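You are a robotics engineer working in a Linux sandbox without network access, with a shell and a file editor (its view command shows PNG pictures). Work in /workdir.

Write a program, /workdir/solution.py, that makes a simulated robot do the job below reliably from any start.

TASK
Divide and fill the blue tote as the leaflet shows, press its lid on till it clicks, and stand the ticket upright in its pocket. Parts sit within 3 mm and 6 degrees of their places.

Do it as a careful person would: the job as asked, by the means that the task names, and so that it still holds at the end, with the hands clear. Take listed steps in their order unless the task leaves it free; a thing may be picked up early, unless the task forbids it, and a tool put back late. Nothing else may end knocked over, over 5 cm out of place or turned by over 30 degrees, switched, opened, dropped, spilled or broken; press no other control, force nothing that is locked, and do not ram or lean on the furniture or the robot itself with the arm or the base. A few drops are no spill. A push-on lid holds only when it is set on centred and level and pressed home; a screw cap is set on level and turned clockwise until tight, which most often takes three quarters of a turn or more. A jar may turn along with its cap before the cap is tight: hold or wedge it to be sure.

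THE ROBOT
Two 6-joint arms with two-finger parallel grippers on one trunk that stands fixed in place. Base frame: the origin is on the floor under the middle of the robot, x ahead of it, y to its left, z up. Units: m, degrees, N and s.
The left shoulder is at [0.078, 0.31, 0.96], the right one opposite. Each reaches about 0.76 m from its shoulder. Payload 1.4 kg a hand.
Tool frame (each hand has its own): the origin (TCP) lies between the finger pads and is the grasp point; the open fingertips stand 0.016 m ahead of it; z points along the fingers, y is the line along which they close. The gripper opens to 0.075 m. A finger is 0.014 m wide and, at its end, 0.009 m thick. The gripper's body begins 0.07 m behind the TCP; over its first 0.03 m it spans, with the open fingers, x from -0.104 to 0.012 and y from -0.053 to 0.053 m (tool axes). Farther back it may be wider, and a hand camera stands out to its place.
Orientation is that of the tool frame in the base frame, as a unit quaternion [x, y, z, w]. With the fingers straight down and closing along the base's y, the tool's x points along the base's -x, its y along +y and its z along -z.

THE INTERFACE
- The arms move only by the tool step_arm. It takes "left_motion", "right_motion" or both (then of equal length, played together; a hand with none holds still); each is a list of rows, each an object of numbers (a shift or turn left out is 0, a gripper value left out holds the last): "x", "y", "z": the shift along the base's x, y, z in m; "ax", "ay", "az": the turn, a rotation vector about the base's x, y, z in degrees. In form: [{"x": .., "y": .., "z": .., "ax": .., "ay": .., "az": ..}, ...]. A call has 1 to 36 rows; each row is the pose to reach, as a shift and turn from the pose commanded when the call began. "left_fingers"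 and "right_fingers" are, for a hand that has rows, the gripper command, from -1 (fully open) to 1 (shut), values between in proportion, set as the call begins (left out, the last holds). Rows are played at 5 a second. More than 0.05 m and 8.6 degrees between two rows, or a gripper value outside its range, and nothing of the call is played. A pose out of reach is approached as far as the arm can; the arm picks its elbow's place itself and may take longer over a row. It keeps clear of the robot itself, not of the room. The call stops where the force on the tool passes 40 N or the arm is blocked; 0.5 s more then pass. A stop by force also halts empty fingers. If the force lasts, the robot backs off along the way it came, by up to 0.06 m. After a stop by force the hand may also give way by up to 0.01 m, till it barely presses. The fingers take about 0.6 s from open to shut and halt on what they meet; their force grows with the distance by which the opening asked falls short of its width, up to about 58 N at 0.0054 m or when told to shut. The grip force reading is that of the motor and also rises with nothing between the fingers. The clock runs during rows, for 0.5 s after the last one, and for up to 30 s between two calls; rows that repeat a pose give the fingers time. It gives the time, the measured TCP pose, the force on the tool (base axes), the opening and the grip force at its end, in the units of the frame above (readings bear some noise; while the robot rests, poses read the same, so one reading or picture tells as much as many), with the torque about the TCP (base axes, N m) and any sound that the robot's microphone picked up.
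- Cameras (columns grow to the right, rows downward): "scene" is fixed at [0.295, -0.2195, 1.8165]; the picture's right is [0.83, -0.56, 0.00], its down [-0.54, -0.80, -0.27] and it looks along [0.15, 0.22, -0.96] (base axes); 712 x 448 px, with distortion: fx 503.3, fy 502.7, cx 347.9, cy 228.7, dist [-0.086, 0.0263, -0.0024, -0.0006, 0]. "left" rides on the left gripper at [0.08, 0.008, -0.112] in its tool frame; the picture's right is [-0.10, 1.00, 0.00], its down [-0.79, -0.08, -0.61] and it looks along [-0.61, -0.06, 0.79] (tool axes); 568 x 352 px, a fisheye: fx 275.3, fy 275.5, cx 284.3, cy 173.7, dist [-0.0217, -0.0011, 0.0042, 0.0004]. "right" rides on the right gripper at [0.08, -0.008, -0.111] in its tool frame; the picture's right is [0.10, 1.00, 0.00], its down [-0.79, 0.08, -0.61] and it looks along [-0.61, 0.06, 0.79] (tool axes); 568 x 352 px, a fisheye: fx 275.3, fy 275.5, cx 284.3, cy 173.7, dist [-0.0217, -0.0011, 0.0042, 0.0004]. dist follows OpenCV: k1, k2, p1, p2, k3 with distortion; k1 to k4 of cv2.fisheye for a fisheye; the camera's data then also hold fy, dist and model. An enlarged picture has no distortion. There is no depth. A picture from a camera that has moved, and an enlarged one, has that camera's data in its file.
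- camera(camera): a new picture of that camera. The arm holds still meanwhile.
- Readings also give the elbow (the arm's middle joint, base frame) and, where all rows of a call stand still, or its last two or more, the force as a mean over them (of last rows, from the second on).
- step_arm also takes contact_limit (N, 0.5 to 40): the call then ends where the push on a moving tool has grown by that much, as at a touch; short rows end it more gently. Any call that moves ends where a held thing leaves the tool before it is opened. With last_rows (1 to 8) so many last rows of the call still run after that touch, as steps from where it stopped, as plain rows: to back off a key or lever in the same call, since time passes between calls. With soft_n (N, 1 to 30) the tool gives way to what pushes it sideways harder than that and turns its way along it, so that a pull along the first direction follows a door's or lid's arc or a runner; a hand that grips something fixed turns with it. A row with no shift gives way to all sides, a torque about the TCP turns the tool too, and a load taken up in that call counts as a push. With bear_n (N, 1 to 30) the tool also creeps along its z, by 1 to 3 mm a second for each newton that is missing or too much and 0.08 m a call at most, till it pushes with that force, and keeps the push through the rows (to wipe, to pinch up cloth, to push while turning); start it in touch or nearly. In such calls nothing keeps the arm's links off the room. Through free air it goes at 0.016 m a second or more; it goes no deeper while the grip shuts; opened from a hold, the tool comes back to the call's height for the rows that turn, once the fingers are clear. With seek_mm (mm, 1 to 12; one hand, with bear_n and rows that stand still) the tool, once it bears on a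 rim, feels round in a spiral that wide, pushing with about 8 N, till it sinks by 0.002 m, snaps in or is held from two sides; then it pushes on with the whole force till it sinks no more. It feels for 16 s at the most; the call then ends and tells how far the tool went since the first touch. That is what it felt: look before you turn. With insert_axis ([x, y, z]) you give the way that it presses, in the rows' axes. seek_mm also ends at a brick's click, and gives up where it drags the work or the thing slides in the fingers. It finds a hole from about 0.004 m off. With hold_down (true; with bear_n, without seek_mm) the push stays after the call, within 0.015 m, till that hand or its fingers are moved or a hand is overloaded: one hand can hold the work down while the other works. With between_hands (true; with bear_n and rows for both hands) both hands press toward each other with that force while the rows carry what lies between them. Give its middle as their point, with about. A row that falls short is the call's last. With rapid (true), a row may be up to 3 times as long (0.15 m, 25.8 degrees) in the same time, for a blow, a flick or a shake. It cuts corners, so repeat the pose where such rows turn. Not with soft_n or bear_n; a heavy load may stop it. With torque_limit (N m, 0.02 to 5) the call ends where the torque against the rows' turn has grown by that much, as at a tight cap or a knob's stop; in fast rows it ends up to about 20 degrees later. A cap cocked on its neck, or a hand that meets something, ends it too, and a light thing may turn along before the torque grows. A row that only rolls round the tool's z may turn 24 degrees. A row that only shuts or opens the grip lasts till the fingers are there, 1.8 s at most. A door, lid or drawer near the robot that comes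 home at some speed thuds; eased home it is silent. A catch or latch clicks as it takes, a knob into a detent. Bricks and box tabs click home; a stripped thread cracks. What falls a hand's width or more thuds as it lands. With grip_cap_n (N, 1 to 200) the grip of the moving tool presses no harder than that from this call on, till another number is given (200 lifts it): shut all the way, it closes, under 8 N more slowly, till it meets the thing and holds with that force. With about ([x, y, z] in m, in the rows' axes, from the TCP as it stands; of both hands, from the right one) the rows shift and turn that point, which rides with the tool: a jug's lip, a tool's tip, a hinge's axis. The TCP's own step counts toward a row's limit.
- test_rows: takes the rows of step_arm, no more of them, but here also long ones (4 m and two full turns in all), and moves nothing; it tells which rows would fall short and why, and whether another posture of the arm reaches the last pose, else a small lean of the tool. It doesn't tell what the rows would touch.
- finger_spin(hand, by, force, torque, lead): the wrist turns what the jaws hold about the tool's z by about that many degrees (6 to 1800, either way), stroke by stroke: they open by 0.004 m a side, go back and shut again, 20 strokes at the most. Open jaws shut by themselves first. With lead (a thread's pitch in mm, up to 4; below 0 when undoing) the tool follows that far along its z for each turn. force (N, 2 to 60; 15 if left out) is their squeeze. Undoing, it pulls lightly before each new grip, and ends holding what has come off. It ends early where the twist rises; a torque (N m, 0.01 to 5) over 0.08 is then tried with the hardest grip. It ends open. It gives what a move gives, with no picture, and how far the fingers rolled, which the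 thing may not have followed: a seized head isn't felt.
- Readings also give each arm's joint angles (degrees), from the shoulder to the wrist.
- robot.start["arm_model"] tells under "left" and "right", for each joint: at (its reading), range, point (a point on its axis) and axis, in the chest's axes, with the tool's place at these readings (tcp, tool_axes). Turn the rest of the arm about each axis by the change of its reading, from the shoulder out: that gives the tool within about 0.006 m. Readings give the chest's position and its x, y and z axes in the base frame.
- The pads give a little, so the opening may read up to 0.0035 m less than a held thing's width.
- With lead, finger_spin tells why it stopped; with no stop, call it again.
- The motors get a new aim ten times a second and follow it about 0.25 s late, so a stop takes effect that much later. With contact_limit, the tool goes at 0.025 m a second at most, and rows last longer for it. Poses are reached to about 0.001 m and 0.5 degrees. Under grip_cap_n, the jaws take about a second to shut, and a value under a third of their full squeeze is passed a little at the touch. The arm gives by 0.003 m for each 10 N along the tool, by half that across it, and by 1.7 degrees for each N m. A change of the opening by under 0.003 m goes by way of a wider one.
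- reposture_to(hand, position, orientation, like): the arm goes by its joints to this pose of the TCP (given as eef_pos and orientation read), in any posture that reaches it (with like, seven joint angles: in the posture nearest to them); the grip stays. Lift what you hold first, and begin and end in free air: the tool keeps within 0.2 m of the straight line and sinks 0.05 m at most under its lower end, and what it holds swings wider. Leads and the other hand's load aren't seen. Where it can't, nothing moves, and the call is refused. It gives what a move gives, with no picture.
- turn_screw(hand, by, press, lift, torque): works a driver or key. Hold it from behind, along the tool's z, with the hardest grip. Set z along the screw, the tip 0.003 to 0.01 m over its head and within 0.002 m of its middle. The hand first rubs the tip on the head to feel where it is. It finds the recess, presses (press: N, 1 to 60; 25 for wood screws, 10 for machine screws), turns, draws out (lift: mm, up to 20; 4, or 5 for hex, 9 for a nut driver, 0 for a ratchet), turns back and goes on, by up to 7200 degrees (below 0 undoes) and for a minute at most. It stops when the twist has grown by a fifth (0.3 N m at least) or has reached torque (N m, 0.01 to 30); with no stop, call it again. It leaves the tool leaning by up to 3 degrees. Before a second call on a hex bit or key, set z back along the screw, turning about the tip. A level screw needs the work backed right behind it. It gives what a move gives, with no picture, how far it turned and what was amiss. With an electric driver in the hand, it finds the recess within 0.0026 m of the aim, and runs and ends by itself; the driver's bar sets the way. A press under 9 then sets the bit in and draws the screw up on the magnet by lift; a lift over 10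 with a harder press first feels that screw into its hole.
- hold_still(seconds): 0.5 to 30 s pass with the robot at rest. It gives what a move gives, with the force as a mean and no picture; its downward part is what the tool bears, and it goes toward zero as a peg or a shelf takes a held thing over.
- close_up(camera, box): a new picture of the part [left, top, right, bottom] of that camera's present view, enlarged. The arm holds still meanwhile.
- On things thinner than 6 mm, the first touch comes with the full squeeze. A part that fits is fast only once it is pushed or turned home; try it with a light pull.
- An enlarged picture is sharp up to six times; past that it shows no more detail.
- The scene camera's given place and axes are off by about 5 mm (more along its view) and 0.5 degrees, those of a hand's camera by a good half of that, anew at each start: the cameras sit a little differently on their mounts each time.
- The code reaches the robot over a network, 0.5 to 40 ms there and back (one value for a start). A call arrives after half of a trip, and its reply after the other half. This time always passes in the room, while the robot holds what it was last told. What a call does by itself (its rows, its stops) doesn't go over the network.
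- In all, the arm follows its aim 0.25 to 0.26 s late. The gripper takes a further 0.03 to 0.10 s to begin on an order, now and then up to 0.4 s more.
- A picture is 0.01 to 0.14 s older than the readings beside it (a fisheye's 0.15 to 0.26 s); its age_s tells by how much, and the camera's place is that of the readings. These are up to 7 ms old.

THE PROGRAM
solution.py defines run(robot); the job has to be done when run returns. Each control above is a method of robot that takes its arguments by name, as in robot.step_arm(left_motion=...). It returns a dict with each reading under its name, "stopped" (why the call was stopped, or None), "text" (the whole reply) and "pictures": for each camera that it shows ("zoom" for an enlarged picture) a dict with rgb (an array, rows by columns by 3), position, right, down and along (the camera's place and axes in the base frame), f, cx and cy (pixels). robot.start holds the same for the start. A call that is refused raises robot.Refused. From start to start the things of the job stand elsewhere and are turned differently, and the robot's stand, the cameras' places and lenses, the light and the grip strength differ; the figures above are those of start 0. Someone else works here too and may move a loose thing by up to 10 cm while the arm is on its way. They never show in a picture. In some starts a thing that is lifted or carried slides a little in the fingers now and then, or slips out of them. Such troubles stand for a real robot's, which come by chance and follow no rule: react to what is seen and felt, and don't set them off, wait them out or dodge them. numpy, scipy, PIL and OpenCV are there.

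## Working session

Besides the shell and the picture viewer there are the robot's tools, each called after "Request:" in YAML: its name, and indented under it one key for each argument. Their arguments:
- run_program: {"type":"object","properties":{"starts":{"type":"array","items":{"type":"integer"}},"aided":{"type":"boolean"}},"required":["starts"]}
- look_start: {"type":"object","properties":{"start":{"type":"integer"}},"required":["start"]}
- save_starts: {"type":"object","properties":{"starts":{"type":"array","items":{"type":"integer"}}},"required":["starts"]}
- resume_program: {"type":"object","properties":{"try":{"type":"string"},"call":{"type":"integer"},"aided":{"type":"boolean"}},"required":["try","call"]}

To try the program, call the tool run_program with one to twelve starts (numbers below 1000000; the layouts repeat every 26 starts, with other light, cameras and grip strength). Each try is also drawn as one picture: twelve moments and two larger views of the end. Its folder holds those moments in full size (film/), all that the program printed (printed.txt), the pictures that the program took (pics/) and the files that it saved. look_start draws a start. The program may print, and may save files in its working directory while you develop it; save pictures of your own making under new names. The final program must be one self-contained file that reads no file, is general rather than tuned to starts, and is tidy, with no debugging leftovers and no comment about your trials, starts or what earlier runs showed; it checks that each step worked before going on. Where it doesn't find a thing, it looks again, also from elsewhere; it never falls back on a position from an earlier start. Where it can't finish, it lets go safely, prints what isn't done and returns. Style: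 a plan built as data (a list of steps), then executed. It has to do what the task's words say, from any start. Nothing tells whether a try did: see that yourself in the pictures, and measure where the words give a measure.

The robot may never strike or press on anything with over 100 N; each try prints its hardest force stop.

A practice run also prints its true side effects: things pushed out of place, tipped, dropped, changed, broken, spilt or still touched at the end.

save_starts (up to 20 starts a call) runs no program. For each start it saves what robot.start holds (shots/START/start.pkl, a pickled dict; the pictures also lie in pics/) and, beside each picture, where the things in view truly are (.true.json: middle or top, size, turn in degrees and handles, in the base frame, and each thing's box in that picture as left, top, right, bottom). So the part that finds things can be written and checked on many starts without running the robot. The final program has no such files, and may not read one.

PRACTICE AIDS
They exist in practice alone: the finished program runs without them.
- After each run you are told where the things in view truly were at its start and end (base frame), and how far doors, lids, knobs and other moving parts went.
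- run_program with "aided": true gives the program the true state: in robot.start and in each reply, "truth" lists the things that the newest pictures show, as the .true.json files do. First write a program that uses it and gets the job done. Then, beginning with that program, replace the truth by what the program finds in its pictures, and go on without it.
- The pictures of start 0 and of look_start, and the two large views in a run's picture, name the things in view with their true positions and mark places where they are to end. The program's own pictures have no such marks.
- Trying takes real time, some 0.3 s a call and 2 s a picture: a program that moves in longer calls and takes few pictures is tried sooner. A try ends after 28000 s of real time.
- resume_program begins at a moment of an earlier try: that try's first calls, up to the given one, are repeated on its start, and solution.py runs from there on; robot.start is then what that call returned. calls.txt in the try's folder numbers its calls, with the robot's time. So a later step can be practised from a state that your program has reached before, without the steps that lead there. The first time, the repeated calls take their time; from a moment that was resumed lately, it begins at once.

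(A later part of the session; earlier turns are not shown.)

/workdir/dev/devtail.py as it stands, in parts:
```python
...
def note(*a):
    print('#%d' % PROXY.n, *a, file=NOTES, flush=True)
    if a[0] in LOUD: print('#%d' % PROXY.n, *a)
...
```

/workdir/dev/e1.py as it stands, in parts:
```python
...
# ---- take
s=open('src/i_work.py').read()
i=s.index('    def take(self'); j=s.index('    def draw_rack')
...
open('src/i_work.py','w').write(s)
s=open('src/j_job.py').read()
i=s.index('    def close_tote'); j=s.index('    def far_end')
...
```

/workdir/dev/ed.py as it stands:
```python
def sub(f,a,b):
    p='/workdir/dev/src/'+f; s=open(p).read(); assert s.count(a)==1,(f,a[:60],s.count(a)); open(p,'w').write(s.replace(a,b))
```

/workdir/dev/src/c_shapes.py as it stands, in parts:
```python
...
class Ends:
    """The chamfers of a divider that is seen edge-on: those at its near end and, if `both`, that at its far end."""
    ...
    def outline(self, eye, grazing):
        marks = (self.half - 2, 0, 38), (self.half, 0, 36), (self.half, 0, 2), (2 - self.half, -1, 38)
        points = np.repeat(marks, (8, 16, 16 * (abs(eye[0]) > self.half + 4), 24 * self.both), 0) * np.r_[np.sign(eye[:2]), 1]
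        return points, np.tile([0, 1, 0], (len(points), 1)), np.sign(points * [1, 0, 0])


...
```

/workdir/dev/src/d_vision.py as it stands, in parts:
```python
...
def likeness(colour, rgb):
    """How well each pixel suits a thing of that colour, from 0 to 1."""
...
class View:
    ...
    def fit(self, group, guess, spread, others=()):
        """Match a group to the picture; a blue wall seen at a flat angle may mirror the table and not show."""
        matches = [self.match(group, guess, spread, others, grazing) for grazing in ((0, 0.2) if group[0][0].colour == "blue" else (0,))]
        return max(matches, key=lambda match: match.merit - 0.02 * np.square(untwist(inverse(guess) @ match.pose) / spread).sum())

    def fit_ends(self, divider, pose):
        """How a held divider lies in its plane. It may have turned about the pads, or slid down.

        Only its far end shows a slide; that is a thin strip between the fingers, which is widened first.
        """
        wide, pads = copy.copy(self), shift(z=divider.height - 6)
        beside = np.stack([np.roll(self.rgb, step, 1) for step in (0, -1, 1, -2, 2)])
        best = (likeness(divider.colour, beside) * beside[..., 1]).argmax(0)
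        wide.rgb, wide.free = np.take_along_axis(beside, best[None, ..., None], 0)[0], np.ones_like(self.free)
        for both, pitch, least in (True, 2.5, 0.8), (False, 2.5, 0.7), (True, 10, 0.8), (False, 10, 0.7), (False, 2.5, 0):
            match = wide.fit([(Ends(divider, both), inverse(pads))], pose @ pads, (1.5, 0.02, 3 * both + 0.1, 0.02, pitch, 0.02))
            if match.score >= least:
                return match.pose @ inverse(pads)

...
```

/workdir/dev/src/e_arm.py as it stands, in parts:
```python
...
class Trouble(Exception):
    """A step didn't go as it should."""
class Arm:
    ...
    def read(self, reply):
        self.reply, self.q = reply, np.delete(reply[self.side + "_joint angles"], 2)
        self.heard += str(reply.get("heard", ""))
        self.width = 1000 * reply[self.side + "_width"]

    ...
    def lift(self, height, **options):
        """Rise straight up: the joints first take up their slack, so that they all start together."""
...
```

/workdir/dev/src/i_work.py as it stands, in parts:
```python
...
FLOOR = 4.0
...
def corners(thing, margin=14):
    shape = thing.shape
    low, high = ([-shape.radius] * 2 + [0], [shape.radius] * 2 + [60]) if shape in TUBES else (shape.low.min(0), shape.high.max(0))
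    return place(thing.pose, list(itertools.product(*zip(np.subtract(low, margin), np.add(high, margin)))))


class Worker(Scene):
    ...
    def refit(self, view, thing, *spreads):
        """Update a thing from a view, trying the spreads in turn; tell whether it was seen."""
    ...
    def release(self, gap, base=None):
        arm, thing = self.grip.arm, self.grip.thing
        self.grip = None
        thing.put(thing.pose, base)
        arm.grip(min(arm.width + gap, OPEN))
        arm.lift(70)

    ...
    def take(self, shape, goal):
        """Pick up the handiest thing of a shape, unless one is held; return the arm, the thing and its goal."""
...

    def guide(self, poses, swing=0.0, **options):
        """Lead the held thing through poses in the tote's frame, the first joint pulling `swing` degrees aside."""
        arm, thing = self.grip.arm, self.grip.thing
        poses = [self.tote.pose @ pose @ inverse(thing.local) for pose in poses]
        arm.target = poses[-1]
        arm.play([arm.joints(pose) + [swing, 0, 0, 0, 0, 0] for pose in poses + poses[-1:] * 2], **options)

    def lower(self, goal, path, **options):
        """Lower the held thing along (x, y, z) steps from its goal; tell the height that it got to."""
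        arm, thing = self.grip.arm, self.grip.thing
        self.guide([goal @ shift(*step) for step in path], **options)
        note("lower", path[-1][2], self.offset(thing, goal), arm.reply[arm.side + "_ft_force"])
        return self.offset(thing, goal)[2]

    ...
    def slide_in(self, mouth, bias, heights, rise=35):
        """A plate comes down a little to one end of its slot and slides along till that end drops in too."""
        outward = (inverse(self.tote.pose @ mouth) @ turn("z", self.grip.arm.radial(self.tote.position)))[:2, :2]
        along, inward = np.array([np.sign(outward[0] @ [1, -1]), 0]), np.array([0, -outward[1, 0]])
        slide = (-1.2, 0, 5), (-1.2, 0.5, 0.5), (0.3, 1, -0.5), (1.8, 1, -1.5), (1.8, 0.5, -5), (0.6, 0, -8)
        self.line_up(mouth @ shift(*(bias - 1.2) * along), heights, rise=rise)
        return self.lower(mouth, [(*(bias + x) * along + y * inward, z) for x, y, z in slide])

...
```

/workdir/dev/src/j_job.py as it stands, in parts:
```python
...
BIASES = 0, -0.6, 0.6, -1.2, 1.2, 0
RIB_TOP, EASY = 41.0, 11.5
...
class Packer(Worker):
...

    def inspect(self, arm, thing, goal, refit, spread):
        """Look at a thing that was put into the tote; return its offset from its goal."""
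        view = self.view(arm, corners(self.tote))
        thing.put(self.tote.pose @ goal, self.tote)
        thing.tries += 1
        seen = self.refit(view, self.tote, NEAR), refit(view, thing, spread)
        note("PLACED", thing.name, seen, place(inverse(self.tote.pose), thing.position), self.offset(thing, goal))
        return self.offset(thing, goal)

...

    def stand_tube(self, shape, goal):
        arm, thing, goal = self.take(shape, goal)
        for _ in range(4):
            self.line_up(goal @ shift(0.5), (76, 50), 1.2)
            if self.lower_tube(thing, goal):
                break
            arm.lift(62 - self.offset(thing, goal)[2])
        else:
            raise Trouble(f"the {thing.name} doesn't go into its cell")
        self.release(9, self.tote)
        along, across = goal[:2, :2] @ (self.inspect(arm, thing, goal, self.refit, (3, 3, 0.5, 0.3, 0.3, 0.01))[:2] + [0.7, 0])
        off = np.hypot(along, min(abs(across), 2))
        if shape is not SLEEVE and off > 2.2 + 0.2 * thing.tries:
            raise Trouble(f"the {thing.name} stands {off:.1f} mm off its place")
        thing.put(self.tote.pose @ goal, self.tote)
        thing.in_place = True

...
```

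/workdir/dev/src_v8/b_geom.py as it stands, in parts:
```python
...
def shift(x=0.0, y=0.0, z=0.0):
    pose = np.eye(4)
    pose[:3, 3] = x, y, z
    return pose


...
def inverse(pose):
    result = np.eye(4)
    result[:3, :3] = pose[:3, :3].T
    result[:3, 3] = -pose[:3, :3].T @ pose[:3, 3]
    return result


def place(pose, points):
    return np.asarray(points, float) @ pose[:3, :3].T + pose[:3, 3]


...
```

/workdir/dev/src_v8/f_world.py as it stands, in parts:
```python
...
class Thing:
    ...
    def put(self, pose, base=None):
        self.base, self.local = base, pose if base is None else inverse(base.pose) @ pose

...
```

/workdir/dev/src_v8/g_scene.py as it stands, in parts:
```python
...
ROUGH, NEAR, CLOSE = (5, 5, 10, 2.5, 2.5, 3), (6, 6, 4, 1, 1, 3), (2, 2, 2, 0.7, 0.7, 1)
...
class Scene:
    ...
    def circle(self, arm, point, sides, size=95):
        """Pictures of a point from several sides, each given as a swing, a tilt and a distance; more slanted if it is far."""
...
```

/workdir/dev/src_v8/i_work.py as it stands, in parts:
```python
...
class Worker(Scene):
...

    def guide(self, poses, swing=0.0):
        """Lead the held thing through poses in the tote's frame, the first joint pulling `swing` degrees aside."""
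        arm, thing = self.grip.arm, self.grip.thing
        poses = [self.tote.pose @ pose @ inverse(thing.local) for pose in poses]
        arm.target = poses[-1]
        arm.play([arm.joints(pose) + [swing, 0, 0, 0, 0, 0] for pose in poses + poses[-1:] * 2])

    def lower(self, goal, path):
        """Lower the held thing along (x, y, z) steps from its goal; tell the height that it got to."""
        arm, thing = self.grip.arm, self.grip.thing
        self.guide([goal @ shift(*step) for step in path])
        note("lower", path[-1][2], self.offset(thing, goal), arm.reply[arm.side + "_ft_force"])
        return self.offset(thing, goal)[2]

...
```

View /tmp/m.png

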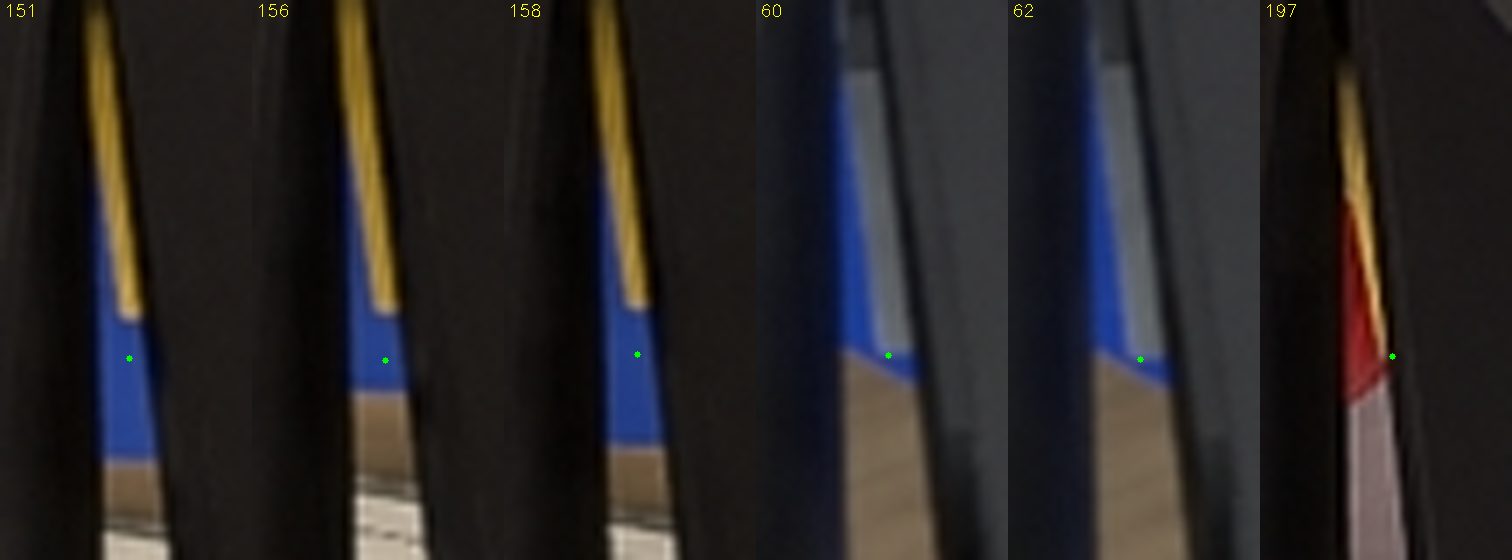

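```bash
cd /workdir/dev; python3 - <<'E'
from ed import sub
sub('d_vision.py','''        best = (likeness(divider.colour, beside) * beside[..., 1]).argmax(0)
''','''        best = (likeness(divider.colour, beside) * beside[..., 1]).argmax(0) * (1 - self.free)
''')
sub('d_vision.py','''        for both, pitch, least in (True, 2.5, 0.8), (False, 2.5, 0.7), (True, 10, 0.8), (False, 10, 0.7), (False, 2.5, 0):
            match = wide.fit([(Ends(divider, both), inverse(pads))], pose @ pads, (1.5, 0.02, 3 * both + 0.1, 0.02, pitch, 0.02))
''','''        for both, scale, least in (True, 1, 0.88), (False, 1, 0.7), (True, 3, 0.88), (False, 3, 0.7), (False, 1, 0):
            spread = 1.5 * scale, 0.02, 3 * both + 0.1, 0.02, 2.5 * scale, 0.02
            match = wide.fit([(Ends(divider, both), inverse(pads))], pose @ pads, spread)
''')
sub('c_shapes.py','(8, 16, 16 *','(5, 16, 16 *')
s=open('src/j_job.py').read(); a=s.index('    def inspect'); b=s.index('    def stand_tube')
open('src/j_job.py','w').write(s[:a]+'''    def inspect(self, view, thing, goal, spread):
        """Look at a thing that was put into the tote; return whether it is seen, and its offset from its goal."""
        thing.put(self.tote.pose @ goal, self.tote)
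        thing.tries += 1
        self.refit(view, self.tote, NEAR)
        seen = self.refit(view, thing, spread)
        note("PLACED", thing.name, seen, place(inverse(self.tote.pose), thing.position), self.offset(thing, goal))
        return seen, self.offset(thing, goal)

    def slot_divider(self, shape, goal):
        arm, thing, goal = self.take(shape, goal)
        for bias in BIASES:
            height = self.slide_in(goal @ shift(z=RIB_TOP - FLOOR), bias, (24, 11))
            if height > -3.5:
                thing.put(shift(z=min(2.5 - height, 0)) @ thing.pose, arm)
            elif (height := self.lower(goal, [(0, 0, z) for z in (23, 17, 11, 5, -1, -3)])) < 12:
                break
            arm.lift(54 - self.offset(thing, goal)[2])
        else:
            raise Trouble(f"the {thing.name} doesn't go into its slots")
        if height > 1.5:
            self.lower(goal, [(0, 0, -4 - min(height, 5))])
        self.release(8, self.tote)
        for view in self.circle(arm, self.tote.position, [(40, 15, 250)]):
            seen, offset = self.inspect(view, thing, goal, (0.7, 1.5, 5, 2, 4, 1.5))
            if thing.tries < 3 and (not seen or max(abs(offset[1:])) > 4):
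                raise Trouble(f"the {thing.name} isn't home in its slots")
        thing.put(self.tote.pose @ goal, self.tote)
        thing.in_place = True

'''+s[b:])
sub('j_job.py','''        along, across = goal[:2, :2] @ (self.inspect(arm, thing, goal, self.refit, (3, 3, 0.5, 0.3, 0.3, 0.01))[:2] + [0.7, 0])
''','''        _, offset = self.inspect(self.view(arm, corners(self.tote)), thing, goal, (3, 3, 0.5, 0.3, 0.3, 0.01))
        along, across = goal[:2, :2] @ (offset[:2] + [0.7, 0])
''')
sub('i_work.py','def guide(self, poses, swing=0.0, **options):','def guide(self, poses, swing=0.0):')
sub('i_work.py','for pose in poses + poses[-1:] * 2], **options)','for pose in poses + poses[-1:] * 2])')
sub('i_work.py','def lower(self, goal, path, **options):','def lower(self, goal, path):')
sub('i_work.py','self.guide([goal @ shift(*step) for step in path], **options)','self.guide([goal @ shift(*step) for step in path])')
E
python3 t60.py 037_start130 037_start136 038_start16 038_start15 038_start17 038_start106 038_start130 038_start136 | cut -c1-110 | grep -vE "now +[-0-9.]+ +-?[01]\.[0-9] .*F0\.[0-9]+ N0\.[0-9]+$" | head -40
```

```text
  156 s now -2.2 -4.6  pitch -4.2 true  2.7 score 0.95 F0.91
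  158 s now -4.2 -8.2  pitch -5.6 true  3.2 score 0.95 F0.93
  160 s now -3.7 -7.1  pitch -5.2 true  2.7 score 0.95 F0.89
  162 s now -3.6 -7.6  pitch -5.3 true  3.2 score 0.95 F0.91
037_start130 18 19 [0.31 0.36 0.08] [1.69 3.15 1.  ]
  263 s now  1.7  2.6  pitch -4.3 true  5.3 score 0.73 F0.89
  267 s now  1.5  1.8  pitch -3.5 true  5.8 score 0.75 F0.93
  273 s now  0.5  2.2  pitch -5.8 true  7.4 score 0.90 F1.00
  275 s now  0.7  2.3  pitch -5.5 true  6.9 score 0.90 F1.00
  279 s now  1.2  3.3  pitch -6.3 true  9.6 score 0.88 F0.98
  281 s now  1.2  3.3  pitch -6.1 true  8.5 score 0.90 F1.00
  283 s now  1.0  2.8  pitch -5.9 true  9.1 score 0.91 F1.00
  289 s now  1.2  4.6  pitch -6.2 true 10.1 score 0.90 F0.98
  291 s now  0.7  3.5  pitch -3.1 true  6.9 score 0.91 F0.97
  293 s now  0.9  3.7  pitch -3.1 true  6.4 score 0.92 F1.00
  295 s now  0.3  3.5  pitch -3.4 true  6.4 score 0.94 F1.00
  299 s now  0.7  3.4  pitch -4.2 true  8.0 score 0.92 F0.97
  301 s now  0.3  3.3  pitch -3.5 true  7.4 score 0.92 F0.96
  303 s now  0.1  3.6  pitch -1.3 true  4.8 score 0.96 F0.97
  308 s now  0.2  2.8  pitch -0.4 true  3.2 score 0.92 F1.00
  310 s now  1.3  2.8  pitch  0.2 true  2.1 score 0.94 F1.00
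037_start136 83 85 [ 0.3   0.29 -0.38] [0.51 1.24 1.11]
  101 l now -5.1  0.4  pitch  5.3 true 15.8 score 0.66 F0.41 N0.59 F0.33 N0.57 N0.59
038_start16 18 52 [0.27 0.51 0.13] [1.12 0.44 1.9 ]
038_start15 15 15 [ 0.33 -0.41 -0.2 ] [0.59 0.69 0.3 ]
038_start17 17 17 [0.53 0.65 0.13] [0.47 0.43 0.26]
  62 l now  1.2  3.3  pitch  0.9 true  0.5 score 0.95 F1.00
038_start106 18 18 [0.43 0.27 0.35] [0.48 0.99 0.38]
  142 s now -3.1 -5.7  pitch -1.8 true -0.0 score 0.95 F0.90
  144 s now -3.1 -7.2  pitch -1.9 true -0.0 score 0.96 F0.88
  148 s now -3.5 -7.6  pitch -1.7 true  0.5 score 0.95 F0.94
  150 s now -4.0 -8.2  pitch -1.9 true  0.5 score 0.96 F0.90
  152 s now -3.8 -7.6  pitch -1.9 true -0.0 score 0.96 F0.88
  156 s now -3.4 -7.1  pitch -1.7 true  0.5 score 0.94 F0.84 N0.87
  158 s now -3.9 -7.4  pitch -1.9 true  0.5 score 0.95 F0.84 N0.87
  160 s now -4.1 -7.6  pitch -2.0 true -0.0 score 0.96 F0.89
038_start130 16 18 [-0.7  -1.33  0.57] [1.98 3.78 0.81]
038_start136 13 13 [ 0.48  0.08 -0.21] [0.2  0.44 0.25]
```

```bash
cd /workdir/dev; ls; wc -l src/*; cat build.sh; cat src/a_head.py src/b_geom.py
```

```text
006_start18.pkl
006_start2.pkl
009_start14.pkl
a.py
a10.py
a11.py
a12.py
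a13.py
a2.py
a3.py
a4.py
a5.py
a6.py
a7.py
a8.py
a9.py
b1.py
berths.pkl
build.sh
cases.py
core.py
d1.py
d2.py
devtail.py
dv.py
e1.py
ed.py
k0.py
lay.py
leaf.py
lint.py
mont.py
p1.py
p10.py
p2.py
p3.py
p4.py
p5.py
p6.py
p7.py
p8.py
p9.py
plot.py
r1.py
r2.py
r3.py
r4.py
r5.py
r6.py
r7.py
r8.py
r9.py
rp.py
s1.py
s2.py
s3.py
s4.py
s5.py
src
src_v1
src_v2
src_v3
src_v4
src_v5
src_v6
src_v7
src_v8
t1.py
t10.py
t11.py
t12.py
t13.py
t14.py
t15.py
t16.py
t17.py
t2.py
t20.py
t21.py
t22.py
t23.py
t24.py
t25.py
t26.py
t27.py
t3.py
t30.py
t31.py
t32.py
t33.py
t4.py
t40.py
t41.py
t42.py
t43.py
t44.py
t45.py
t46.py
t47.py
t48.py
t49.py
t5.py
t50.py
t51.py
t52.py
t53.py
t54.py
t55.py
t6.py
t60.py
t61.py
t7.py
t8.py
t9.py
toteviews.pkl
v0.py
why.py
x1.py
x10.py
x11.py
x12.py
x13.py
x14.py
x15.py
x16.py
x17.py
x2.py
x3.py
x4.py
x5.py
x6.py
x7.py
x8.py
x9.py
xa.py
xbase.py
   15 src/a_head.py
   93 src/b_geom.py
  175 src/c_shapes.py
  270 src/d_vision.py
  170 src/e_arm.py
   77 src/f_world.py
  148 src/g_scene.py
   97 src/h_plan.py
  311 src/i_work.py
  245 src/j_job.py
   38 src/k_run.py
 1639 total
cd /workdir; if [ -z "$1" ]; then cat dev/src/[a-y]_*.py > solution.py; else cat dev/src/[a-y]_*.py dev/devtail.py dev/$1 > solution.py; fi; python3 -c "import ast;ast.parse(open('solution.py').read())"; wc -l solution.py
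"""Divide and fill the blue tote, press its lid on and stand the ticket in its pocket.

Lengths are in millimetres and angles in degrees; poses are 4x4 matrices.
"""
import contextlib
import copy
import functools
import itertools

import cv2
import numpy as np
from scipy.optimize import least_squares
from scipy.spatial.transform import Rotation


# ---------------------------------------------------------------- poses and kinematics

def shift(x=0.0, y=0.0, z=0.0):
    pose = np.eye(4)
    pose[:3, 3] = x, y, z
    return pose


def twist(vector):
    """The pose of a shift and a rotation vector."""
    pose = shift(*vector[:3])
    pose[:3, :3] = cv2.Rodrigues(np.radians(np.array(vector[3:], float)))[0]
    return pose


def untwist(pose):
    return np.r_[pose[:3, 3], Rotation.from_matrix(pose[:3, :3]).as_rotvec(degrees=True)]


def turn(axis, angle):
    i, j = {"x": (1, 2), "y": (2, 0), "z": (0, 1)}[axis]
    pose = np.eye(4)
    pose[i, i] = pose[j, j] = np.cos(np.radians(angle))
    pose[j, i] = np.sin(np.radians(angle))
    pose[i, j] = -pose[j, i]
    return pose


def inverse(pose):
    result = np.eye(4)
    result[:3, :3] = pose[:3, :3].T
    result[:3, 3] = -pose[:3, :3].T @ pose[:3, 3]
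    return result


def place(pose, points):
    return np.asarray(points, float) @ pose[:3, :3].T + pose[:3, 3]


def bearing(vector):
    return np.degrees(np.arctan2(vector[1], vector[0]))


def wrap(angle):
    return (angle + 180) % 360 - 180


def tilt_of(pose):
    return np.degrees(np.arccos(np.clip(pose[2, 2], -1, 1)))


def standing(x, y, z, yaw=0.0):
    return shift(x, y, z) @ turn("z", yaw)


def pointing(heading, tilt=0.0, lean=0.0):
    """Fingers down, the camera looking along `heading`; `tilt` raises the fingers that way."""
    return turn("z", heading) @ turn("y", -tilt) @ turn("x", lean) @ turn("y", 180)


UPPER_ARM, FOREARM, ELBOW_BEND, WRIST, HAND, HAND_OFFSET, SHOULDER = 264, 252.24, 13.76, 74, 166, 44.6, 20
JOINT_LOW = np.array([-148, -15, 34, -88, 2, -113])
JOINT_HIGH = np.array([72, 118, 150, 87, 178, 113])


def arm_base(sign):
    return np.array([60.0, 300.0 * sign, 960.0])


def forward(sign, q):
    """The tool's pose at six joint angles; sign is 1 for the left arm and -1 for the right."""
    return (shift(*arm_base(sign)) @ turn("z", -sign * q[0]) @ shift(SHOULDER)
            @ turn("y", q[1]) @ shift(z=UPPER_ARM) @ turn("y", q[2] - ELBOW_BEND) @ shift(z=FOREARM)
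            @ turn("y", q[3] + ELBOW_BEND) @ shift(z=WRIST) @ turn("x", sign * (90 - q[4]))
            @ turn("z", -sign * q[5]) @ shift(HAND_OFFSET, 0, HAND))


def backward(sign, pose):
    """The joint angles for a pose; the elbow is straight where the pose is too far away."""
    wrist = place(pose, [-HAND_OFFSET, 0, -HAND]) - arm_base(sign)
    swing = bearing(wrist)
    hand = turn("z", -swing) @ pose
    pitch = np.degrees(np.arctan2(hand[0, 2], hand[2, 2])) % 360
    yaw = -np.degrees(np.arcsin(np.clip(hand[1, 2], -1, 1)))
    roll = bearing((turn("x", -yaw) @ turn("y", -pitch) @ hand)[:, 0])
    out = np.hypot(*wrist[:2]) - SHOULDER - WRIST * np.sin(np.radians(pitch))
    up = wrist[2] - WRIST * np.cos(np.radians(pitch))
    bend = np.arccos(np.clip((out**2 + up**2 - UPPER_ARM**2 - FOREARM**2) / (2 * UPPER_ARM * FOREARM), -1, 1))
    lift = np.degrees(np.arctan2(out, up) - np.arctan2(FOREARM * np.sin(bend), UPPER_ARM + FOREARM * np.cos(bend)))
    elbow = np.degrees(bend) + ELBOW_BEND
    return np.array([-sign * swing, lift, elbow, pitch - lift - elbow, 90 - sign * yaw, -sign * roll])
```

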